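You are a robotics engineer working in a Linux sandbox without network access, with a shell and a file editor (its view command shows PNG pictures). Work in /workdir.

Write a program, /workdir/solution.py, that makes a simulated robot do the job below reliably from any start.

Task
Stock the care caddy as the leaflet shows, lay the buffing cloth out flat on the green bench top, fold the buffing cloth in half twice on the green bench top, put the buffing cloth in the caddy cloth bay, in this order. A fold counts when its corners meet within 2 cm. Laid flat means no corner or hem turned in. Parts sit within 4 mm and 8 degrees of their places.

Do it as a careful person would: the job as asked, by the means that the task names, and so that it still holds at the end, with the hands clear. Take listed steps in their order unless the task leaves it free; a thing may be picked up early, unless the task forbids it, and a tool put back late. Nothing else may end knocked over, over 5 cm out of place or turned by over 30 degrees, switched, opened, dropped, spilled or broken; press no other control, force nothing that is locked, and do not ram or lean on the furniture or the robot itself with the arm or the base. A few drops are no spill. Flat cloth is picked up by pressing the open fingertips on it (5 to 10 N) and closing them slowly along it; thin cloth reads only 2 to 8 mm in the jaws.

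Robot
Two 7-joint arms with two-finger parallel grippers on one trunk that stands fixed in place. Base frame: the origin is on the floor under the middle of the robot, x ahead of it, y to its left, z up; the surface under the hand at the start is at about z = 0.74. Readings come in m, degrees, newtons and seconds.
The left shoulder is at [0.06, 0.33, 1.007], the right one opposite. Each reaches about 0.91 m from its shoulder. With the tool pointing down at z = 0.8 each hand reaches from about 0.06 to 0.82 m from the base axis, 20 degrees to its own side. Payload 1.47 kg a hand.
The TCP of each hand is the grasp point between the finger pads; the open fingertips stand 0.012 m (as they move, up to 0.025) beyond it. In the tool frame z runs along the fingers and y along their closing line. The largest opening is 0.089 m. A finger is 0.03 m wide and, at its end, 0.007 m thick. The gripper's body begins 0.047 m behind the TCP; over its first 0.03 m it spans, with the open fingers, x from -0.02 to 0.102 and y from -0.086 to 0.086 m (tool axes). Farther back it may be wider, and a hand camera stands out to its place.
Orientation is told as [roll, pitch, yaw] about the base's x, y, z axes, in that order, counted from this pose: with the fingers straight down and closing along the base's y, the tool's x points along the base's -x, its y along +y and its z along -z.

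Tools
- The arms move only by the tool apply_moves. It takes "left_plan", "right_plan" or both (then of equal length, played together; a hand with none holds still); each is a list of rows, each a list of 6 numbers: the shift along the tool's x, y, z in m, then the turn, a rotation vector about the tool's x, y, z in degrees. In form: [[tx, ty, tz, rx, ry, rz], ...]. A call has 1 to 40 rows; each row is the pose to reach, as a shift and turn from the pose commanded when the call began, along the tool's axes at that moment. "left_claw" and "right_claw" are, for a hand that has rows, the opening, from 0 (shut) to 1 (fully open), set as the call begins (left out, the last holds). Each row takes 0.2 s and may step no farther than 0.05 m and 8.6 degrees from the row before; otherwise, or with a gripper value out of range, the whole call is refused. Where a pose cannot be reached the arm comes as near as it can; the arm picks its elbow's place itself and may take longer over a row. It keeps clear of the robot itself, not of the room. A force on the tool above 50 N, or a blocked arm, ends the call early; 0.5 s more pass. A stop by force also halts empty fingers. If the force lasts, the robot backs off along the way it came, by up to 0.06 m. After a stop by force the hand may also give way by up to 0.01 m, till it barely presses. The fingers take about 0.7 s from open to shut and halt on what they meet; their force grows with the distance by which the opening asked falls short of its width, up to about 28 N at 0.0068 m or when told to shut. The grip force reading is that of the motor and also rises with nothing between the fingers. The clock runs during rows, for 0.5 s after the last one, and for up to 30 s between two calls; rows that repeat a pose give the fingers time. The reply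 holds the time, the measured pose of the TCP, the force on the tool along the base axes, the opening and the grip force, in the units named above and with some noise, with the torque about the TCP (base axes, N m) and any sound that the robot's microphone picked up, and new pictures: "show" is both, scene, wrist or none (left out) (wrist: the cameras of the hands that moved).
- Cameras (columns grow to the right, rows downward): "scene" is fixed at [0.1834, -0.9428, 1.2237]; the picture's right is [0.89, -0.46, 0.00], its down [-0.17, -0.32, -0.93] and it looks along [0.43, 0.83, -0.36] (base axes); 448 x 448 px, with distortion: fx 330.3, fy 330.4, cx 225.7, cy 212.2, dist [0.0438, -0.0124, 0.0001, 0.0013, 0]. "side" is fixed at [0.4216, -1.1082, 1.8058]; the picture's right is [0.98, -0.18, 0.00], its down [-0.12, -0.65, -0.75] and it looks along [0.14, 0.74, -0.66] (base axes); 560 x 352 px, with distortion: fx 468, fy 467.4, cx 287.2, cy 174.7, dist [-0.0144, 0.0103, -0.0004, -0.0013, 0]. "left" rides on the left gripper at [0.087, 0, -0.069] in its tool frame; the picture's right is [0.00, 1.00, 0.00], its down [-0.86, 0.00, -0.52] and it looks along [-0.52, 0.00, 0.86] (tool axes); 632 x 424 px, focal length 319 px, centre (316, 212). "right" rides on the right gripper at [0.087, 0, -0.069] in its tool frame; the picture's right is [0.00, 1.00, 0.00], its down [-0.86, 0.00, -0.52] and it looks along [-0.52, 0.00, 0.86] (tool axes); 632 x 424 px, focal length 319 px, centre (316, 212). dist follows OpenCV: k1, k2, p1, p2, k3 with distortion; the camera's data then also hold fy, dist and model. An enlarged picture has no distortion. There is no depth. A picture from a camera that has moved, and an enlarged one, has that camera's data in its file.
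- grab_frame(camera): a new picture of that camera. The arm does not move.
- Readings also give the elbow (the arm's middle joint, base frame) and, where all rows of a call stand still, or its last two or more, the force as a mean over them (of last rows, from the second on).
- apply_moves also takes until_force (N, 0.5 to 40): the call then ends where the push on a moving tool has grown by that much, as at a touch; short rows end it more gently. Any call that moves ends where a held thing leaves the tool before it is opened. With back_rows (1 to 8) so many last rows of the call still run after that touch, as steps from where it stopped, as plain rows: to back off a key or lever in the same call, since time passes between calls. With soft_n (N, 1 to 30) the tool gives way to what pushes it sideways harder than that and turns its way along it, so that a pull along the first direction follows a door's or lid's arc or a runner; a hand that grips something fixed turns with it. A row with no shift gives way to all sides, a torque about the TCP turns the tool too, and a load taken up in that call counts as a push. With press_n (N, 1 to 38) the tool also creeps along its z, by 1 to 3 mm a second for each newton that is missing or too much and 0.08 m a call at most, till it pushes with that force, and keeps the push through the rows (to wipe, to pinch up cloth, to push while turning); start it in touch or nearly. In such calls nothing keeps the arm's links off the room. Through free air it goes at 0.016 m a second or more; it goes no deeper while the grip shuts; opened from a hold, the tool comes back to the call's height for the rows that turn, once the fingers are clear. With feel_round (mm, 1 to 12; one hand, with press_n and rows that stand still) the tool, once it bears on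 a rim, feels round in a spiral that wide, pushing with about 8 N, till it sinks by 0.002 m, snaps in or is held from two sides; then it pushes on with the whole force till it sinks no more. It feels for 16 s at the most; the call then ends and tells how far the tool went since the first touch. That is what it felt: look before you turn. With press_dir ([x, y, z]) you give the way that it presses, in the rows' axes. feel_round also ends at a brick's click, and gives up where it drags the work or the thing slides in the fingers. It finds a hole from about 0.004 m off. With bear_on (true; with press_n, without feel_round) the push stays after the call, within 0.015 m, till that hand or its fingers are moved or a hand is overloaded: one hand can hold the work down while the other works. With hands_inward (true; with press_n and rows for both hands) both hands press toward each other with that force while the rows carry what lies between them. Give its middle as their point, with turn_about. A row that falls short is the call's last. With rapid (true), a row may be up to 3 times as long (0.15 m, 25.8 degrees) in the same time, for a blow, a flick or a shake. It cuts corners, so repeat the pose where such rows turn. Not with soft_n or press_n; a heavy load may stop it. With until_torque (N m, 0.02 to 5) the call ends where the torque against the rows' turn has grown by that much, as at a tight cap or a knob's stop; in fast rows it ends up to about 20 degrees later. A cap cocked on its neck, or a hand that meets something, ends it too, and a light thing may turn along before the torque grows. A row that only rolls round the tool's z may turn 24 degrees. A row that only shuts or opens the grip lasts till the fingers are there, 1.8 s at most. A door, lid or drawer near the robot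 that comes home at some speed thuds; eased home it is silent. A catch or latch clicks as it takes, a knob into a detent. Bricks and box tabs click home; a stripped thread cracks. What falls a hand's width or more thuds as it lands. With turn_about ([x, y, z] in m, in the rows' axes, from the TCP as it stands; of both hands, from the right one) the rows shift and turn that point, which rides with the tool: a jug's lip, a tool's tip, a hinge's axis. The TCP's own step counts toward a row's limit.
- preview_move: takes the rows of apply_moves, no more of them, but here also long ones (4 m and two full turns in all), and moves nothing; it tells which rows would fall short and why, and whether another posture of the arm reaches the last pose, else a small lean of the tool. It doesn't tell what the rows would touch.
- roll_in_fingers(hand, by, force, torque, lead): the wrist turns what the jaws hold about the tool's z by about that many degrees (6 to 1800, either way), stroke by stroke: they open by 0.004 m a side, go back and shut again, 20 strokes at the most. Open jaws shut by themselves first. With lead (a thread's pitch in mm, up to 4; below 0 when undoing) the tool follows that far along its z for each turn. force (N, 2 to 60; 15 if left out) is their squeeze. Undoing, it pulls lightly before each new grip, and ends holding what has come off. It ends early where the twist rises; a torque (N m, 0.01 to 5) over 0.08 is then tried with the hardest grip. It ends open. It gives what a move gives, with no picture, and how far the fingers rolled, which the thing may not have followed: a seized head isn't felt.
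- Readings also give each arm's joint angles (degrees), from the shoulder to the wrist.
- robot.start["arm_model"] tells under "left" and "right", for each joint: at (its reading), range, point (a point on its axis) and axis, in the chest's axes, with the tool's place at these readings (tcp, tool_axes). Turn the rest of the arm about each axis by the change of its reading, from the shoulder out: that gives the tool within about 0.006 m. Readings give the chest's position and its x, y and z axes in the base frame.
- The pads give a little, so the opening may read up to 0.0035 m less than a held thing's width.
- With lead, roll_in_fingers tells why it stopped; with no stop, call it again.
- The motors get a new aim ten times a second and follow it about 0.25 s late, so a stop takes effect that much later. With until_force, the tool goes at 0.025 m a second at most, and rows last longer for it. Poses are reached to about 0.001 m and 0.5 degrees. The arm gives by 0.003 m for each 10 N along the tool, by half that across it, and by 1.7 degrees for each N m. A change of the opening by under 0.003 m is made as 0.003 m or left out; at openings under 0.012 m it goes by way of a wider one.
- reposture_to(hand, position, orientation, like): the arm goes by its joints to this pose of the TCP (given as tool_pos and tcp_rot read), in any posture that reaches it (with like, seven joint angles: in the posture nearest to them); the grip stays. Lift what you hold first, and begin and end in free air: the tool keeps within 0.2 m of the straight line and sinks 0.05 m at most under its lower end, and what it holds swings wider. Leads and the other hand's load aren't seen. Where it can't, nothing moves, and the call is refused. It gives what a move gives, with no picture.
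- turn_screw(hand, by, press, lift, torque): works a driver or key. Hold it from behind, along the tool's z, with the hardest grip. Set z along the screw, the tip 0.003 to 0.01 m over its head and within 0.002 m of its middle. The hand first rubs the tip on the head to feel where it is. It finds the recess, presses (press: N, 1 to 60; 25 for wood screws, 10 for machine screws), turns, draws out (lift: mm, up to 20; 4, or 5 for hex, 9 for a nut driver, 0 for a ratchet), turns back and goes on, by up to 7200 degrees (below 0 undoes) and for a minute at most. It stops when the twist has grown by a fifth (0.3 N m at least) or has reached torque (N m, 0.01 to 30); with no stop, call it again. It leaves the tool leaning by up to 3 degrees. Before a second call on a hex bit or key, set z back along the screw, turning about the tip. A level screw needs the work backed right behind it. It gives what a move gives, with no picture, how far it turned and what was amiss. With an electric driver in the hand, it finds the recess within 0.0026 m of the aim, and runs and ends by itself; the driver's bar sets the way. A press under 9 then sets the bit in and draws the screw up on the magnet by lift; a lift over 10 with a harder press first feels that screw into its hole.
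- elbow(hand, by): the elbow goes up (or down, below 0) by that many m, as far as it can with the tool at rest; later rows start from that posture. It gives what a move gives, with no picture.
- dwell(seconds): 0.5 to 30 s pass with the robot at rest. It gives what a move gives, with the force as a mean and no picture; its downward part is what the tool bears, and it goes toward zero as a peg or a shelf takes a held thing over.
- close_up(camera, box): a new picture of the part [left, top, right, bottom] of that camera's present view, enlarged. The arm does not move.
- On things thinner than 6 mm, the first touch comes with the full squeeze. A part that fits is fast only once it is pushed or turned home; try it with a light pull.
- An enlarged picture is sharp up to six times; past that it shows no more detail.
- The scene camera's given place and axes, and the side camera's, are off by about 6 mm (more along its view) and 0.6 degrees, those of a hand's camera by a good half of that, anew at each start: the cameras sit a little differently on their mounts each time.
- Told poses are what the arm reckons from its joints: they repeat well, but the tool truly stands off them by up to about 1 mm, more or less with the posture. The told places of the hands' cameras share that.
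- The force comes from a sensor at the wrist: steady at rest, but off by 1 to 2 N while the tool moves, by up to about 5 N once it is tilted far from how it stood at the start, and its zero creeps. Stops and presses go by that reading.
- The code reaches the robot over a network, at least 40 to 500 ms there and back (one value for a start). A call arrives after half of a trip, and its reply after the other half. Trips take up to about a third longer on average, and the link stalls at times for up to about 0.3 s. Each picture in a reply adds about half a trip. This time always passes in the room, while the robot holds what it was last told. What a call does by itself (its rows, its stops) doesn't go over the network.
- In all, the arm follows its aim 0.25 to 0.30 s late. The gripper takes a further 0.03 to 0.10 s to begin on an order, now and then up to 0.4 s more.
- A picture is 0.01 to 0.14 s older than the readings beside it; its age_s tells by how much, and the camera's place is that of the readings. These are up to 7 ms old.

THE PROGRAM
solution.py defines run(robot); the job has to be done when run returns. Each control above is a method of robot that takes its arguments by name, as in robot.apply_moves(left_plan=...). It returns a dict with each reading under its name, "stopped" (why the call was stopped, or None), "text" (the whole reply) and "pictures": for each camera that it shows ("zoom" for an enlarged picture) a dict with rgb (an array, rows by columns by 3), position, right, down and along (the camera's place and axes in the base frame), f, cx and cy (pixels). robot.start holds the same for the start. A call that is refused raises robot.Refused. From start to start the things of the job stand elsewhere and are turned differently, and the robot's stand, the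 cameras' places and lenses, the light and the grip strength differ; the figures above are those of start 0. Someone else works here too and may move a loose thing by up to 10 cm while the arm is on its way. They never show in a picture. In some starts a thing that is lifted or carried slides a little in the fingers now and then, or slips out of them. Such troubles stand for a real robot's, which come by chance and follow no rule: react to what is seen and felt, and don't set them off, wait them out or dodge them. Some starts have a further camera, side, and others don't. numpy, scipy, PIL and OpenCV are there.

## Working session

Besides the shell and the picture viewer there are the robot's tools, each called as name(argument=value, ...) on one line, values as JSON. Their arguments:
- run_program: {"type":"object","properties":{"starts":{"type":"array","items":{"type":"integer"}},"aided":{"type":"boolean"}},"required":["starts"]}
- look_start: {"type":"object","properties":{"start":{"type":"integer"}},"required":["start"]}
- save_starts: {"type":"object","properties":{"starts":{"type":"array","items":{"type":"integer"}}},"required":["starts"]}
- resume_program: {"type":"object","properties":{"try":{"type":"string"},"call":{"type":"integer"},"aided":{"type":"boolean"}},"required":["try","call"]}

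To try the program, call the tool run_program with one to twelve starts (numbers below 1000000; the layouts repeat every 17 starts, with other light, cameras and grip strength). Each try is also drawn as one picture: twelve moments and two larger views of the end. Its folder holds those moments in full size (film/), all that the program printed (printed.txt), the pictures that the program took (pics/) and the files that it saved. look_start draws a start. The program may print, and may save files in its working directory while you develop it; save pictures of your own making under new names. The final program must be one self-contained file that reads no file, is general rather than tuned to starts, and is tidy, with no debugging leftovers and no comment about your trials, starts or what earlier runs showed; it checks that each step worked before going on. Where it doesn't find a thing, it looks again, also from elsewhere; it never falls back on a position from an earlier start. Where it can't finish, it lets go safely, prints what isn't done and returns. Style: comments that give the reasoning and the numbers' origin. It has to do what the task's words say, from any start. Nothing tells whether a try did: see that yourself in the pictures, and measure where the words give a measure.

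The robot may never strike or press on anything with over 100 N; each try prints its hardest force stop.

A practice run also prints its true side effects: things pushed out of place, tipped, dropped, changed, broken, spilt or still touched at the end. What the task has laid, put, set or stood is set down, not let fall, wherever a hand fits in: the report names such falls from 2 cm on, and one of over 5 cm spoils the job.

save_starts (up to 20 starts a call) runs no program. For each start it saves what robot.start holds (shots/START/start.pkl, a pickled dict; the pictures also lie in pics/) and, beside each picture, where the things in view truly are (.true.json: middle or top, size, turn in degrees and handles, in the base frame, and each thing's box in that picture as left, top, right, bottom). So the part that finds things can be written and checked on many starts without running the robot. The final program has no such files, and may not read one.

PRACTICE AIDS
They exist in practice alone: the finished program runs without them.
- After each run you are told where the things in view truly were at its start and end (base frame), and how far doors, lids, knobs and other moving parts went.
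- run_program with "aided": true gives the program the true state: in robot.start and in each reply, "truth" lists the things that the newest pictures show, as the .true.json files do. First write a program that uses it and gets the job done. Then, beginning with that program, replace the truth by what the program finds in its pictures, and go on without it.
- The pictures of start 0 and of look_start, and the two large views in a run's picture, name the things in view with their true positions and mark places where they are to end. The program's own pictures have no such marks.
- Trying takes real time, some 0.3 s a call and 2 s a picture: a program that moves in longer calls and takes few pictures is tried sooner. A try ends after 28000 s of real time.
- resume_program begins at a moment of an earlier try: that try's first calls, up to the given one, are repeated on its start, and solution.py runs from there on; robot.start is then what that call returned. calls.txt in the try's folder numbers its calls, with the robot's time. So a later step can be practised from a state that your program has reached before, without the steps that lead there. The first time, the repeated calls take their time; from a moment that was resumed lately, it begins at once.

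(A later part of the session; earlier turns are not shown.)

```bash
cd /workdir; cat dev/f_cloth.py; cat dev/h_run.py dev/c1.py dev/r1.py dev/quiet.py dev/dbg.py
```

```text
# ---------------------------------------------------------------------------
# The cloth as seen from above
# ---------------------------------------------------------------------------
SIDE = 0.294        # the cloth is a square of this side (measured in pictures)


def cross2(a, b):
    return a[..., 0] * b[..., 1] - a[..., 1] * b[..., 0]


class Tip:
    """A point that sticks out of the outline. `inward` halves its angle, and
    `merit` is near 1 for one of the cloth's own corners that lies flat and alone."""

    def __init__(self, point, inward, angle, merit):
        self.point, self.inward, self.angle, self.merit = point, inward, angle, merit


class Outline:
    """The cloth's outline on the level z: `points` run round it 1 mm apart, counter-clockwise."""

    CELL = 0.001

    def __init__(self, view, pixels, mask, z):
        self.view, self.pixels, self.z = view, pixels, z
        self.sight = cv2.erode(mask, np.ones((5, 5)), borderValue=0)
        rim = max(cv2.findContours(pixels, cv2.RETR_EXTERNAL, cv2.CHAIN_APPROX_NONE)[0], key=len)[:, 0]
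        self.whole = view.sample(self.sight, rim).min() > 0.5
        points = ndimage.gaussian_filter1d(view.onto(rim, z)[:, :2], 1.0, axis=0, mode="wrap")
        self.area = cross2(points, np.roll(points, -1, 0)).sum() / 2
        points, self.area = points[::1 if self.area > 0 else -1], abs(self.area)
        closed = np.vstack([points, points[:1]])
        run = np.r_[0, np.cumsum(np.linalg.norm(np.diff(closed, axis=0), axis=1))]
        steps = np.arange(0, run[-1], self.CELL)
        self.points = np.stack([np.interp(steps, run, closed[:, i]) for i in (0, 1)], 1)
        self.middle = at((self.points.min(0) + self.points.max(0)) / 2, z)
        moments = cv2.moments(self.points.astype(np.float32) * 1000)
        self.centre = np.array([moments["m10"] / moments["m00"] / 1000, moments["m01"] / moments["m00"] / 1000, z])

    @staticmethod
    def paint(view, mask, wood):
        """The cloth's pixels, or None. Its rounded edges shine pale, so the orange is grown by a little
        into whatever is redder than green. The caddy's `wood` has the same hue, but not half the colour."""
        red, green, blue = cv2.split(view.smooth)
        orange = (view.hue > 14) & (view.hue < 40) & (view.saturation > 0.52) & (mask > 0.5)
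        pure = orange & (view.saturation > 0.8) & (red - blue > 0.9)
        if not pure.any():
            return None
        orange &= ~wood | ((view.saturation > 0.7) & (red - blue > 0.55 * np.median((red - blue)[pure])))
        orange = cv2.morphologyEx(orange.astype(np.uint8), cv2.MORPH_OPEN, np.ones((3, 3)))
        reach = 2 * int(view.f / 110) + 1
        pixels = orange | (cv2.dilate(orange, np.ones((reach, reach))) & (red > 1.1 * green) & (mask > 0.5) & ~wood)
        pixels = cv2.morphologyEx(pixels, cv2.MORPH_CLOSE, np.ones((reach, reach)))     # over the shade in a crease
        count, labels, stats, _ = cv2.connectedComponentsWithStats(pixels)
        if count < 2 or stats[1:, cv2.CC_STAT_AREA].max() < (view.f / 15) ** 2:
            return None
        return ndimage.binary_fill_holes(labels == 1 + np.argmax(stats[1:, cv2.CC_STAT_AREA])).astype(np.uint8)

    def covers(self, points):
        return self.view.sample(self.pixels.astype(np.float32), self.view.project(points))

    def bite(self, point, closing, opening):
        """The place nearest to the point where fingers that close along that heading
        stand wholly on the cloth (they are 7 mm thick and 30 mm wide); or None."""
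        along, across = (opening / 2 + 0.011) * heading(closing), heading(closing + 90)
        probes = np.array([a * along + b * across for a, b in
                           ((1, 0.005), (1, -0.005), (-1, 0.005), (-1, -0.005), (0, 0.015), (0, -0.015))])
        places = at(point, self.z) + level_grid((-0.07, -0.07), (0.07, 0.07), 0.0015, 0).reshape(-1, 3)
        places = places[self.covers(places[:, None] + probes).min(1) > 0.5]
        return places[np.argmin(np.linalg.norm(places - point, axis=1))] if len(places) else None

    def creased(self, point, radius=0.018):
        """The share of the cloth round this point that is a hem or crease lying over other cloth. There
        the brightness changes by over 3 % in a millimetre; on smooth cloth by half that at most."""
        patch = self.view.project(point + level_grid((-radius,) * 2, (radius,) * 2, 0.0005, 0))
        bright = cv2.GaussianBlur(self.view.sample(self.view.log, patch)[..., :2].mean(2), (0, 0), 1.4)
        inner = cv2.erode(self.view.sample(self.pixels, patch), cv2.getStructuringElement(cv2.MORPH_ELLIPSE, (13, 13)))
        return ((np.hypot(*np.gradient(bright)) > 0.015) * inner).sum() / max(inner.sum(), 400)

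    def seams(self):
        """The points (0.7 mm apart) where a hem or a ridge shows within the outline. A hem is a line of 1 to 2 mm
        that is a few per cent darker or paler; summed over 20 mm, it stands well out of the grain."""
        cell = 0.0007
        grid = level_grid(self.points.min(0), self.points.max(0), cell, self.z)
        pixels = self.view.project(grid)
        inside = self.view.sample(self.pixels * self.sight, pixels) > 0.99
        depth = cv2.distanceTransform(np.pad(inside, 1).astype(np.uint8), cv2.DIST_L2, 3)[1:-1, 1:-1] * cell
        bright = self.view.sample(self.view.log, pixels)[..., :2].mean(2)
        inner = (depth > 0.003).astype(np.float32)
        fine, coarse = (cv2.GaussianBlur(bright * inner, (0, 0), s) / (cv2.GaussianBlur(inner, (0, 0), s) + 1e-6) for s in (1, 3))
        normals = np.array([heading(angle) for angle in range(0, 180, 12)])
        offsets, lines = np.indices((31, 31)).transpose(1, 2, 0) - 15, []
        for normal in normals[:, :2]:
            kernel = np.exp(-(offsets @ normal) ** 2 / 1.2 - cross2(offsets, normal) ** 2 / 128)
            lines.append(np.abs(cv2.filter2D((fine - coarse) * inner, -1, kernel / kernel.sum())))
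        strength = np.max(lines, 0) * (depth > 0.006)
        grain = np.median(strength[depth > 0.006])
        labels, count = ndimage.label(strength > 2.1 * grain, np.ones((3, 3)))
        found = np.r_[False, ndimage.maximum(strength, labels, np.arange(1, count + 1)) > 3.2 * grain][labels]
        return grid[found]

    def flaps(self):
        """Where a hem may lie turned in, the likeliest first: near each corner and the middle of each side, a point
        0.018 m within the seams there (room for two fingertips), and the heading outward across them."""
        seams, flaps = self.seams(), []
        corners = np.c_[cv2.boxPoints(cv2.minAreaRect(self.points.astype(np.float32))), np.full(4, self.z)]
        for site, radius in [(c, 0.1) for c in corners] + [(m, 0.075) for m in (corners + np.roll(corners, 1, 0)) / 2]:
            near = seams[np.linalg.norm(seams - site, axis=1) < radius]
            if len(near) > 200:
                middle = near.mean(0)
                along, way = np.linalg.svd(near - middle, full_matrices=False)[2][:2]
                way *= np.sign(way @ (middle - self.centre))
                lane = near[np.abs((near - middle) @ along) < 0.018] - middle
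                if len(lane):
                    flaps.append((len(near) * radius ** 3, middle + (np.percentile(lane @ way, 3) - 0.018) * way, bearing(way)))
        return [flap for _, *flap in sorted(flaps, key=lambda f: -f[0])]

    def tips(self):
        """Every bulge of the outline. An own corner has straight hems that meet sharply at a
        right angle, and no crease close by; where a fold ends, the outline is rounded."""
        points, count = self.points, len(self.points)
        back, ahead = np.roll(points, 9, 0) - points, np.roll(points, -9, 0) - points
        angles = np.degrees(np.arctan2(cross2(ahead, back), (ahead * back).sum(1))) % 360
        sharpest = (angles == ndimage.minimum_filter1d(angles, 17, mode="wrap")) & (angles < 152)
        tips = []
        clear = self.view.sample(self.sight, self.view.project(np.c_[points, np.full(count, self.z)])) > 0.99
        for i in np.flatnonzero(sharpest & ndimage.minimum_filter1d(clear, 21, mode="wrap")):
            ways, feet, bends = [], [], []
            for sense in (1, -1):
                hem = points[(i + sense * np.arange(3, 20)) % count]
                _, spread, axes = np.linalg.svd(hem - hem.mean(0))
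                ways.append(axes[0] * np.sign(axes[0] @ (hem[-1] - hem[0])))
                feet.append(hem.mean(0))
                bends.append(spread[1] / np.sqrt(len(hem)))
            angle = np.degrees(np.arctan2(cross2(*ways), ways[0] @ ways[1])) % 360
            inward = at(turn(UP, np.radians(angle / 2))[:2, :2] @ ways[0], 0)
            meet = feet[0] + ways[0] * cross2(feet[1] - feet[0], ways[1]) / max(cross2(*ways), 0.2)
            blunt = np.linalg.norm(points - meet, axis=1).min()
            creased = self.creased(at(points[i], self.z) + 0.018 * inward)
            merit = np.exp(-((angle - 90) / 25) ** 2 - (max(blunt - 0.0012, 0) / 0.0015) ** 2
                           - (max(bends) / 0.0008) ** 2 - (creased / 0.15) ** 2)
            tip = Tip(at(meet if blunt < 0.003 else points[i], self.z), inward, angle, merit)
            tip.info = blunt, max(bends), creased
            tips.append(tip)
        return tips

    def middles(self):
        """The middles of the quadrangle's sides; each lies before the corner of the same number."""
        corners = self.quadrangle()[0]
        return (corners + np.roll(corners, 1, 0)) / 2

    def quadrangle(self):
        """The four corners of the quadrangle that follows the outline best, in its
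        order, and how far from it the outline strays at most."""
        hull = cv2.convexHull(self.points.astype(np.float32))
        corners = cv2.boxPoints(cv2.minAreaRect(hull)).astype(float)
        corners = corners[::1 if cross2(corners[1] - corners[0], corners[2] - corners[1]) > 0 else -1]
        for _ in range(3):
            ways = np.array([unit(b - a) for a, b in zip(corners, np.roll(corners, -1, 0))])
            nearest = np.argmin(np.abs(cross2(ways, self.points[:, None] - corners)), 1)
            if np.bincount(nearest, minlength=4).min() < 20:
                return np.c_[corners, np.full(4, self.z)], 1.0
            lines = [cv2.fitLine(self.points[nearest == k].astype(np.float32) * 1000, cv2.DIST_HUBER, 0, 0.01, 0.01)[:, 0]
                     for k in range(4)]
            corners = np.array([a[2:] + a[:2] * cross2(b[2:] - a[2:], b[:2]) / cross2(a[:2], b[:2])
                                for a, b in zip(np.roll(lines, 1, 0), lines)], float) / 1000
        ways = np.array([unit(b - a) for a, b in zip(corners, np.roll(corners, -1, 0))])
        stray = np.abs(cross2(ways, self.points[:, None] - corners)).min(1).max()
        missing = np.linalg.norm(self.points[:, None] - corners, axis=2).min(0).max()
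        return np.c_[corners, np.full(4, self.z)], max(stray, missing)


# ---------------------------------------------------------------------------
# The job
# ---------------------------------------------------------------------------
def run(robot):
    bench = Bench(robot)
    try:
        bench.look_round()
        Stocker(bench).stock()
        Cloth(bench).stow()
    except (Failed, robot.Refused) as trouble:
        print(f"Not done: {trouble}.")
    for hand in HANDS:
        bench.park(hand)
VAR={}
def _snap(s,tag):
    g=s.rig; cam='side' if 'side' in g.robot.start['pictures'] or getattr(g,'hasside',False) else 'scene'
    if not hasattr(g,'sv'): g.sv=View(g.robot.start['pictures'].get(cam) or g.call('grab_frame',camera=cam)['pictures'][cam])
    hs=list(s.holding) or None
    c=np.mean([s.fingertip(h) for h in hs],0) if hs else s.spot.copy(); c=(c+at(s.middle,(c[2]+BENCH)/2))/2
    u=g.sv.project(c); r=g.sv.f*0.22/np.linalg.norm(c-g.sv.pos); H,W=g.sv.rgb.shape[:2]
    u=np.clip(u,[1.5*r,r],[W-1.5*r,H-r])
    p=g.call('close_up',camera=cam,box=[int(u[0]-1.5*r),int(u[1]-r),int(u[0]+1.5*r),int(u[1]+r)])['pictures']['zoom']
    pickle.dump(dict(pic=p,truth=dict(g.truth)),open(f'x{g.n:03d}_{tag}.pkl','wb'))
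def _cd(s,tag,hands,*a):
    r=s.rig.now; f=lambda v:np.round(np.array(v)*1e3).astype(int).tolist()
    if tag=='sides':
        o=a[0]; q,stray=o.quadrangle(); t=s.rig.truth.get('buffing cloth'); s.open=1 if s.folds else o.area/SIDE**2
        print(f"#{s.rig.n} t={r['clock']:.0f} LOOK folds={s.folds} open={o.area/SIDE**2:.2f} whole={o.whole} sides",f(np.linalg.norm(q-np.roll(q,1,0),axis=1)),'stray',f(stray),'mid',f(o.centre[:2]),*(['truth',f(t['own_corners']),t['lies_open'],t['top_z'],'apart',_apart(t['own_corners'],s.folds)] if t else []))
        return
    if tag not in ('carried','open','op','up'): print(f"#{s.rig.n} t={r['clock']:.0f} {tag}",*[f"{h[0]}{f(s.fingertip(h))} yaw{bearing(-s.rig.pose(h)[1][:,0])%360:.0f} ln{np.degrees(np.arccos(-s.rig.pose(h)[1][2,2])):.0f} sw{np.degrees(Chain.swivel(s.rig.chain[h].forward(s.rig.joints()[h])[2])):.0f} F{r[h+'_wrist_force']} w{r[h+'_gripper_width']*1e3:.1f}" for h in hands],*[f(x) for x in a])
    if tag in SNAP and s.folds: _snap(s,tag)
    if tag in WRIST:
        for h in hands:
            p=s.rig.call('close_up',camera=h,box=[136,120,496,360])['pictures']['zoom']; pickle.dump(dict(pic=p),open(f'w{s.rig.n:03d}_{tag}_{h[0]}.pkl','wb'))
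SNAP=(); WRIST=('scoop',)
Cloth.debug=_cd; Cloth.variant=lambda s,k,d:VAR.get(k,d)
VAR['rounds']=20
def run(robot):
    b=Bench(robot); g=b.rig
    try:
        b.look_round(); print('cad',b.caddy.pose*[1e3,1e3,57.3],round(b.caddy.misfit,2),[p.key for p in b.parts if p.pose is None],b.front,g.wall_y)
        Stocker(b).stock()
    except Exception: print(traceback.format_exc()[-900:])
    try:
        print('CLOTH',g.n)
        Cloth(b).stow(); print('DONE')
    except Exception: print(traceback.format_exc()[-900:])
    for h in HANDS: b.park(h)
    print('rt',round(time.time()-g.t0),g.now['clock'],[p.key for p in b.parts if not p.seated])

def _apart(C,folds):
    C=np.array(C); D=cdist(C,C)*1e3
    return round(D.max()) if folds==2 else round(min(max(D[0,1],D[2,3]),max(D[0,3],D[1,2]))) if folds==1 else ''
def _tr(s,g):
    t=s.rig.truth.get(g.part.name)
    if not t: return ''
    f,a=g.part_at(*s.rig.pose('right')); return (np.array(t['centre'])-f-a[:,2]*g.part.shape.height/2)@s.rig.pose('right')[1]*1e3,t['tilt']
def _d0(s,L):
    g=L['grasp']; print(f"#{s.rig.n} {g.part.key} up={g.part.upright()} yaw{g.yaw} p{g.pitch} sure={g.part.sure:.2f} low",(L['pose'][0]-g.part.pose[0])@L['rot']*1e3,round(L['agreed'],2),L['stopped'] or '')
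def _d(s,L):
    g=L['grasp']; print(f"     held w={s.rig.opening('right')} dy={s.dy*1e3:.1f}",L['values']*[1e3,57.3],'match %.2f still %.2f'%(L['match'],L['still']),'true',*_tr(s,g))
def _d2(s,L):
    g=L['grasp']; f=g.part_at(*s.rig.pose('right'))[0]; print('     in:',L['miss'][:2]*1e3,(f-L['seat'])*1e3,'misfit',round(s.bench.misfit,2),'t',s.rig.now['clock'])
Stocker.debug=_d; Stocker.debug2=_d2; Stocker.debug0=_d0
def run(robot):
    b=Bench(robot)
    try:
        b.look_round(); print('cad',b.caddy.pose*[1e3,1e3,57.3],round(b.caddy.misfit,2),[p.key for p in b.parts if p.pose is None])
        Stocker(b).stock()
    except Exception: print(traceback.format_exc()[-600:])
    print('rt',round(time.time()-b.rig.t0),b.rig.now['clock'],[p.key for p in b.parts if not p.seated])
# all prints go to a file, not to the reply
import builtins
_lf=open('log.txt','w')
def print(*a,**k): k.pop('flush',0); builtins.print(*a,file=_lf,flush=True,**k)


# ======================= DEBUG =======================
import time,pickle,traceback
np.set_printoptions(precision=1,suppress=True,linewidth=170)
_Rig=Rig
class Rig(_Rig):
    def __init__(s,robot):
        super().__init__(robot); s.truth={}; s.t0=time.time(); s.n=0; s.note(robot.start); s.tag=''; s.log=[]
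    def note(s,r):
        for t in r.get('truth') or []: s.truth[t['name']]=t
    def call(s,name,**a):
        if name=='reposture_to' and np.abs(np.radians(a['like'])-s.joints()[a['hand']]).max()>1: print('   WIDE',s.n+1,a['hand'],np.degrees(s.joints()[a['hand']]).round(),np.round(a['like']),a['position'])
        try: r=super().call(name,**a)
        except s.robot.Refused as e: print('   REFUSED',name,e,a.get('hand'),a.get('like'),np.degrees(s.joints()[a.get('hand','left')])); raise
        s.note(r); s.n+=1
        if 'other arm' in r['text']: print('   ARMS',round(s.room(s.joints(),[]),3),[np.degrees(q).round().tolist() for q in s.joints().values()])
        for l in r['text'].split('\n'):
            if not l.startswith(('left_','right_','clock','chest','stops so far','taken','left joints allow','right joints allow')) and 'times; it has' not in l and 'as much as was asked' not in l and l.strip(): s.log.append(f'{s.n} {l}'); QUIET and any(q in l for q in QUIET) or print('   !',s.n,l[:160])
        return r
    def say(s,tag,h):
        r=s.now
        print(f"#{s.n} {tag} t={r['clock']} rt={time.time()-s.t0:.0f} {h[0]} p={r[h+'_tool_pos']} F={r[h+'_wrist_force']} w={r[h+'_gripper_width']} g={r[h+'_finger_force']} sw={np.degrees(Chain.swivel(s.chain[h].forward(s.joints()[h])[2])):.0f}",flush=True)
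    def cloth(s):
        t=s.truth['buffing cloth']; print('  cloth',t['own_corners'],t['lies_open'],t['top_z']); return np.array(t['own_corners'])
    def play(s,paths,**k):
        try: return super().play(paths,**k)
        except Failed:
            J=s.joints(); rows=s.rows({h:s.pose(h) for h in paths},paths,0.04,10.)
            for ps in zip(*rows.values()):
                J2=dict(J,**{h:s.chain[h].solve(J[h],*p) for h,p in zip(rows,ps)}); bad=any(q is None for q in J2.values())
                if bad or s.slack(J2,rows)<0 or s.room(J2,rows)<0.008:
                    print('   WHY',list(rows),[(p[0]*1000).round() for p in ps],[np.degrees(q).round() for q in J.values()],None if bad else (round(s.slack(J2,rows),2),round(s.room(J2,rows),3))); break
                J=J2
            raise
QUIET=['head pan','hardest press']
_hand_view=hand_view
def hand_view(rig,hand,reply=None):
    reply=reply or rig.call('grab_frame',camera=hand)
    v=_hand_view(rig,hand,reply); v.n=rig.n
    import sys
    pickle.dump(dict(pic=reply['pictures'].get('zoom') or reply['pictures'][hand],hand=hand,mount=rig.mount[hand],light=v.light,read={k:x for k,x in rig.now.items() if k not in('pictures','text')},truth=dict(rig.truth),who=sys._getframe(1).f_code.co_name),open(f'p{rig.n:03d}{hand[0]}.pkl','wb'))
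    return v
```

```bash
cd /workdir; sed -n 1,300p dev/g_cloth.py
```

```text
# ---------------------------------------------------------------------------
# Handling the cloth
# ---------------------------------------------------------------------------
def fingertips(point, rot):
    """The hand's pose with its nearly shut fingertips at that point. When it leans,
    the tips (0.03 by 0.024 m) come lowest with one corner, so that goes there."""
    low = -np.sign(rot[2, 0]) * rot[:, 0]
    corner = at(min(0.011, 0.065 * abs(low[2])) * low, 0.014 * low[2] - 0.012 * abs(rot[2, 1]))
    return point - tip_length(0.01) * rot[:, 2] - corner, rot


class Cloth:
    """Lays the cloth flat, folds it and puts it away, with a look at it between any two moves.

    A pinch leaves a pleat in the jaws. So a hem is always carried over the rest of the cloth, which then trails
    behind the hands, and they go on when they have opened: the pleat unrolls forward, and no hem stays turned in."""

    BITE = 0.045        # the fingers are set down this far apart: a much shorter span will not buckle
    PRESS = 7.0         # N, of the 5 to 10 that the task gives
    LIGHT = 2.5         # N: too little to drag the lower of two layers along
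    PLEAT = 0.0018      # the jaws read more than this on a pleat,
    PROPPED = 0.0075    # and no more than this, unless a hem stands across between them
    BESIDE = 0.008      # a finger that is to miss the cloth is set down this far from its edge

    def __init__(self, bench):
        self.bench, self.rig = bench, bench.rig
        self.choose_place()
        self.spot = self.middle + (0.06, 0.03, 0)      # where to look for it first
        self.holding = []       # the hands that have it
        self.spent = []         # pairs of points by which it could not be taken
        self.wiped = []         # since it was last laid: where it was wiped, and its area before that
        self.folds = None       # how often it has been folded since it lay flat; None if it is in disorder
        self.spines = []        # the ways that its folds face

    def choose_place(self):
        """The cloth's place is on the green top between the caddy and the wall, with room for a
        finger all round. `near` is the x of its near hem and `right` the y of its right one."""
        caddy, front = self.bench.caddy, self.bench.front
        self.front = caddy.pose[0] - 0.25 if front is None else front
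        self.near = max(self.front + 0.04, self.variant("near", 0.29))
        self.right = 0.05 + max(caddy.point((s * Caddy.HALF[0], Caddy.HALF[1]), 0)[1] for s in (1, -1))
        self.middle = np.array([self.near + SIDE / 2, self.right + SIDE / 2, BENCH])

    # -- seeing -------------------------------------------------------------------
    def viewpoint(self, spot):
        """A pose of the right hand whose camera has the spot half a metre below it and
        4 degrees above its axis, which is the middle of what the fingers leave free."""
        options = itertools.product((0, 0.08, 0.16, 0.24), (20, 30, 40, 10), (0.52, 0.45), (180, 205))
        for aside, lean, height, yaw in sorted(options, key=lambda o: np.hypot(o[0], 0.008 * (o[1] - 24)) - o[2]):
            rot = attitude(yaw, lean, yaw + 180)
            eye = at(spot, BENCH + height) + height * np.tan(np.radians(lean - 27)) * heading(yaw) - (0, aside, 0)
            pose = eye - rot @ CAMERA_AT, rot
            if self.rig.fits("right", [pose]):
                return pose
        raise Failed("the right hand cannot get its camera over the cloth")

    def outline(self, view, z):
        pos, rot = self.rig.pose("left")
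        hand = [pos + box_points(box, 0.05) @ rot.T for box in hand_boxes(self.rig.opening("left"))]
        mask = view.without(hand, base=self.bench.mask(view))
        pixels = Outline.paint(view, mask, view.without([self.bench.caddy.corners()], base=np.ones_like(mask)) == 0)
        return None if pixels is None else Outline(view, pixels, mask, z)

    def look(self):
        """The cloth's outline, from above and enlarged."""
        bench, rig = self.bench, self.rig
        bench.park("left")
        for spot in (self.spot, self.middle, self.middle + (0.1, 0.15, 0), self.middle + (0, -0.25, 0)):
            for last in (False, False, True):
                z = bench.caddy.height(spot) + (0.002, 0.004, 0.008)[self.folds or 0]      # the height of its edges
                bench.travel("right", self.viewpoint(spot), grip=FULL_OPENING, hold=1)
                view = hand_view(rig, "right")
                outline = self.outline(view, z)
                if outline is None:
                    break
                if outline.whole or last or np.linalg.norm((outline.middle - spot)[:2]) < 0.02:
                    self.spot = outline.middle
                    rows, columns = np.nonzero(outline.pixels)
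                    box = np.clip([columns.min() - 14, rows.min() - 14, columns.max() + 14, rows.max() + 14],
                                  0, view.rgb.shape[1::-1] * 2)
                    view = hand_view(rig, "right", rig.call("close_up", camera="right", box=box.tolist()))
                    return self.outline(view, z) or outline
                spot = outline.middle
        raise Failed("the cloth is not to be seen")

    @staticmethod
    def neat(outline, folds):
        """Whether this is the outline of the cloth lying flat (0), or in half once or twice. A hem
        turned in makes a side short. Corners 0.02 m apart make a side of the fold 0.01 m long."""
        corners, stray = outline.quadrangle()
        sides = np.linalg.norm(corners - np.roll(corners, 1, 0), axis=1)
        sizes = SIDE * np.array([(1, 1, 1, 1), (1, 0.5, 1, 0.5), (0.5, 0.5, 0.5, 0.5)][folds])
        off = min(np.abs(sides - np.roll(sizes, shift)).max() for shift in (0, 1))
        skew = abs(np.linalg.norm(corners[0] - corners[2]) - np.linalg.norm(corners[1] - corners[3]))
        return outline.whole and stray < (0.011, 0.016, 0.016)[folds] and off < (0.01, 0.014, 0.014)[folds] and skew < 0.02

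    # -- planning the hands' moves ----------------------------------------------------
    def reach(self, hand, point, yaw, opening, partner, least):
        """The pose with the fingertips at the point, leant as little as its reach and the room allow; or None. To press
        on the cloth both fingertips have to be level, so there it leans only about the closing line. With the
        other hand close by at the heading `partner`, the wrist leans away from it, by `least` degrees at least."""
        rig, outward = self.rig, at(point - self.rig.chain[hand].shoulder, 0)
        toward = bearing(outward) + 180 * (np.linalg.norm(outward) < 0.45) if partner is None else partner
        if point[2] < self.bench.caddy.height(point) + 0.003:
            toward = yaw + 180 * (abs(wrap(toward - yaw)) > 90)
        for lean in range(least, 41, 10):
            pose = fingertips(point, attitude(yaw, lean, toward))
            q = rig.chain[hand].posture(*pose, rig.SWIVELS[hand][0])
            if q is not None and rig.slack({hand: q}, [hand]) > 0.04 and q[3] > np.radians(36) and self.clear(pose, opening):
                return pose
        return None

    def routes(self, hand, points, closing, turned=0.0, openings=(BITE, 0.02), partner=None, least=0, turning=(1, 3)):
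        """Paths on which a hand comes down on the first point, to pinch along the heading `closing`, and then goes
        through the other points, turned by so many degrees between the two that `turning` numbers. The openings
        are those at the first point and at the last. Its camera may face either way."""
        routes = []
        for yaw in sorted((closing + 90, closing - 90), key=lambda y: abs(wrap(y - 205))):
            poses = []
            for i, point in enumerate([at(points[0], HOVER - 0.04)] + points):
                if not poses or poses[-1] is not None:
                    by = np.interp(i, turning, (0, turned))
                    opening = openings[0] if i < 2 else openings[1] if i == len(points) else 0.01
                    poses.append(self.reach(hand, point, yaw + by, opening, None if partner is None else partner + by, least))
            if poses[-1] is not None and points[0][0] > self.front + 0.005:
                routes.append(poses)
        return sorted(routes, key=lambda poses: round(poses[1][1][2, 2], 1))       # the more upright first

    def clear(self, pose, opening):
        hand, (pos, rot) = hand_points(opening, 0.02), pose
        # `fingertips` has reckoned with the length of the shut fingers.
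        pos = pos + (tip_length(0.01) - tip_length(opening)) * rot[:, 2]
        return (self.bench.clearance(hand, [(pos + 0.004 * UP, rot)]) > 0.002
                and all(block.distance(pos + hand @ rot.T).min() > 0.012 for block in self.rig.obstacles))

    def plan(self, routes):
        """Of each hand's routes, the first that go together, and the joint angles to begin them with."""
        for order in sorted(itertools.product(*(range(len(r)) for r in routes.values())), key=sum):
            paths = {hand: routes[hand][i] for hand, i in zip(routes, order)}
            joints = self.rig.rehearse(paths)
            if joints is not None:
                return paths, joints
        return None

    # -- making them ------------------------------------------------------------------
    def press_on(self, paths, joints, bite=BITE, press=PRESS):
        """Set the open fingertips on the cloth, at the paths' second poses."""
        bench, rig = self.bench, self.rig
        hands = [hand for hand in HANDS[::-1] if hand in paths]

        def bring(order):
            for hand in order:
                for raised in (0, 0.15, 0):
                    bench.travel(hand, (paths[hand][0][0] + raised * UP, paths[hand][0][1]), grip=bite)
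                    if rig.swing_elbow(hand, joints[hand]) and not raised:
                        break

        try:
            bring(hands)
        except Failed:      # the hand that came first is in the other's way
            bench.park("right")
            bring(hands[::-1])
        short = tip_length(0.01) - tip_length(bite)
        for height, options in ((0.02, {"step": 0.03}), (0.003, {"step": 0.005, "until_force": 4})):
            rig.play({hand: [(paths[hand][1][0] + (height - short) * UP, paths[hand][1][1])] for hand in hands}, **options)
        self.holding = hands
        rig.grip(hands, bite, rows=4, press_n=press)

    def slide(self, ways, openings, press):
        """Go from the first of these openings through the others, pressing on the cloth. Each hand moves along
        its way by half of each change, so that one finger stays where it is and drags nothing along."""
        rig = self.rig
        for before, opening in zip(openings, openings[1:]):
            sink = (tip_length(before) - tip_length(opening)) * UP
            rig.play({hand: [(rig.pose(hand)[0] + abs(opening - before) / 2 * way - sink, rig.pose(hand)[1])]
                      for hand, way in ways.items()}, step=0.01, grip=opening, hold=1, anyway=True, press_n=press)

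    def shut(self, press=PRESS):
        """Pinch up the cloth. False, with the cloth smoothed down again, if a hand
        has nothing, or only the bare hem, which would slip out."""
        self.rig.grip(self.holding, 0.0, rows=5, press_n=press)
        self.debug("shut", self.holding)
        empty = [hand for hand in self.holding if not self.held([hand])]
        if empty and press == self.LIGHT:
            for opening in (self.BITE, 0.0):
                self.rig.grip(empty, opening, rows=5, press_n=self.PRESS)
            self.debug("shut", self.holding)
        if self.held():
            return True
        self.rig.grip(self.holding, self.BITE, rows=4, press_n=3)
        self.lift_off()
        return False

    def held(self, hands=None):
        return all(self.rig.opening(hand) > self.PLEAT for hand in hands or self.holding)

    def carry(self, paths, step=0.02):
        """Move the hands that hold the cloth. Where it slips from one, they go on all the same:
        every path ends with the cloth on the bench, well back from the edge."""
        for _ in range(3):
            if not self.rig.prepare(paths):
                raise Failed("the arms have no clear way with the cloth")
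            stopped = self.rig.play(paths, step=step)["stopped"]
            self.debug("carried", list(paths))
            if not stopped:
                return
            if self.held():
                break
            paths = {hand: path[-2:] for hand, path in paths.items()}
        raise Failed("an arm was stopped with the cloth")

    def unroll(self, paths):
        """Open a little, and go on to the paths' last poses: the finger that trails pushes the pleat over."""
        self.debug("laid", self.holding)
        self.rig.grip(self.holding, 0.02, rows=2)
        self.rig.play({hand: path[-1:] for hand, path in paths.items()}, step=0.01, anyway=True)
        self.lift_off()

    def lift_off(self):
        rig, hands, self.holding = self.rig, self.holding, []
        self.debug("open", hands)
        paths = {}
        for hand in hands:
            # A wrist at full stretch cannot rise; leaning the fingers outward brings it nearer.
            pos, rot = rig.pose(hand)
            lean = np.clip(np.radians(55) - rig.joints()[hand][3], 0, 0.2)
            paths[hand] = [(pos + 0.05 * UP, turn(unit(np.cross(pos - rig.chain[hand].shoulder, UP)), lean) @ rot)]
        rig.play(paths, step=0.02, anyway=True)
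        self.debug("up", hands)

    def set_down(self):
        """After a move that broke off: lower what the hands still hold, and let it go."""
        rig = self.rig
        for hand in self.holding:
            pos, rot = rig.pose(hand)
            path = {hand: [fingertips(at((max(pos[0], self.near + 0.03), pos[1]), self.bench.caddy.height(pos) + 0.02), rot)]}
            if path[hand][0][0][2] < pos[2] and rig.prepare(path):
                rig.play(path, step=0.02, until_force=8)
        if self.holding:
            rig.grip(self.holding, self.BITE, rows=2)
            self.lift_off()

    def fingertip(self, hand):
        pos, rot = self.rig.pose(hand)
        return pos + tip_length(0.01) * rot[:, 2]

    # -- laying it out flat -----------------------------------------------------------
    def pairs(self, outline):
        """Pairs of tips, one for the left hand and one for the right, the most promising first, each with how like a
        whole hem it looks. Else two far apart do: hung between them, the cloth opens and shows more corners."""
        rated, openness = [], min(outline.area / SIDE ** 2, 0.95)
        for a, b in itertools.permutations(outline.tips(), 2):
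            way, length = unit(b.point - a.point), np.linalg.norm(b.point - a.point)
            if way[1] > 0.15 or length < 0.16:
                continue
            angles = np.degrees(np.arccos(np.clip([a.inward @ way, -b.inward @ way], -1, 1)))
            angles *= np.sign(cross2(way, np.array([a.inward, b.inward]))) * np.sign(cross2(way, outline.centre - a.point))
            across = cross2(way, outline.points - a.point[:2])
            beyond = min(across.max(), -across.min())       # a hem has all of the cloth on one side
            hem = np.exp(-(max(abs(length - 0.28) - 0.02, 0) / 0.03) ** 2 - (((angles - 45) / 40) ** 2).sum() - (beyond / 0.05) ** 2)
            rating = (0.1 + a.merit) * (0.1 + b.merit) * (hem + 0.3 * (1 - openness) ** 2 * min(length / SIDE, 1) ** 3)
            tries = sum(max(np.linalg.norm(a.point - p), np.linalg.norm(b.point - q)) < 0.06 for p, q in self.spent)
            rated.append((rating * 0.4 ** tries * (1 - 0.3 * way[1]), a, b, hem))
        return [pair for _, *pair in sorted(rated, key=lambda r: -r[0])]

    def lay_points(self, pinches, way, back, travel):
        """Where the fingertips go that pinch at these points. Side by side they lift the cloth till it hangs free,
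        and trail it along `way` into its place, or so far `back` of that. A `travel` as long as what hangs lands it taut."""
        left, right = pinches
        hanging = SIDE - self.BITE      # the rest is in the jaws
        start = at((self.near + back + (0 if way[0] > 0 else travel + 0.06), self.right + 0.015), BENCH + hanging + 0.028)
        end = start + travel * way
        stages = [start, at(start + 0.005 * way, BENCH + hanging + 0.01), at(end, BENCH + max(hanging - travel, 0) + 0.035),
                  at(end, BENCH + 0.016), at(end + self.variant("on", 0.075) * way, BENCH + 0.009)]
        span = np.linalg.norm(right - left) * heading(90)
        shift = start + span / 2 - (left + right) / 2
        return {hand: [point, at(point + 0.25 * shift, BENCH + 0.12)] + [stage + side * span for stage in stages]
                for hand, point, side in zip(HANDS, pinches, (1, 0))}

    def lay_plan(self, outline, tips, askew, *course):
        """A plan for laying the cloth by these tips, or None. Pleats that run along the line between the hands let
        it hang as a plain sheet; the more they are `askew` to it, the more they turn its sides in."""
        line = bearing(tips[1].point - tips[0].point)
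        # An own corner tells how its hem runs.
        twists = [(tip.merit > 0.3) * np.clip(wrap(bearing(tip.inward) - line - 45, 90), -30, 30) for tip in tips]
        closings = [line + np.copysign(90 - askew, wrap(bearing(tip.inward) - line, 180)) + twist for tip, twist in zip(tips, twists)]
        pinches = [outline.bite(tip.point, closing, self.BITE) for tip, closing in zip(tips, closings)]
        if any(point is None for point in pinches):
            return None
        points = self.lay_points([at(point, BENCH) for point in pinches], *course)
        close = np.linalg.norm(pinches[1] - pinches[0]) < 0.215 and askew == 0      # upright, the wrists need that much
        routes = {}
        for hand, closing, twist, partner in zip(HANDS[::-1], closings[::-1], twists[::-1], (line + 180, line)):
            lean = {"partner": partner + twist, "least": 10} if close else {}
            routes[hand] = self.routes(hand, points[hand], closing, wrap(-90 - line) - twist, **lean)
            if not routes[hand]:
                return None
        return self.plan(routes)
```

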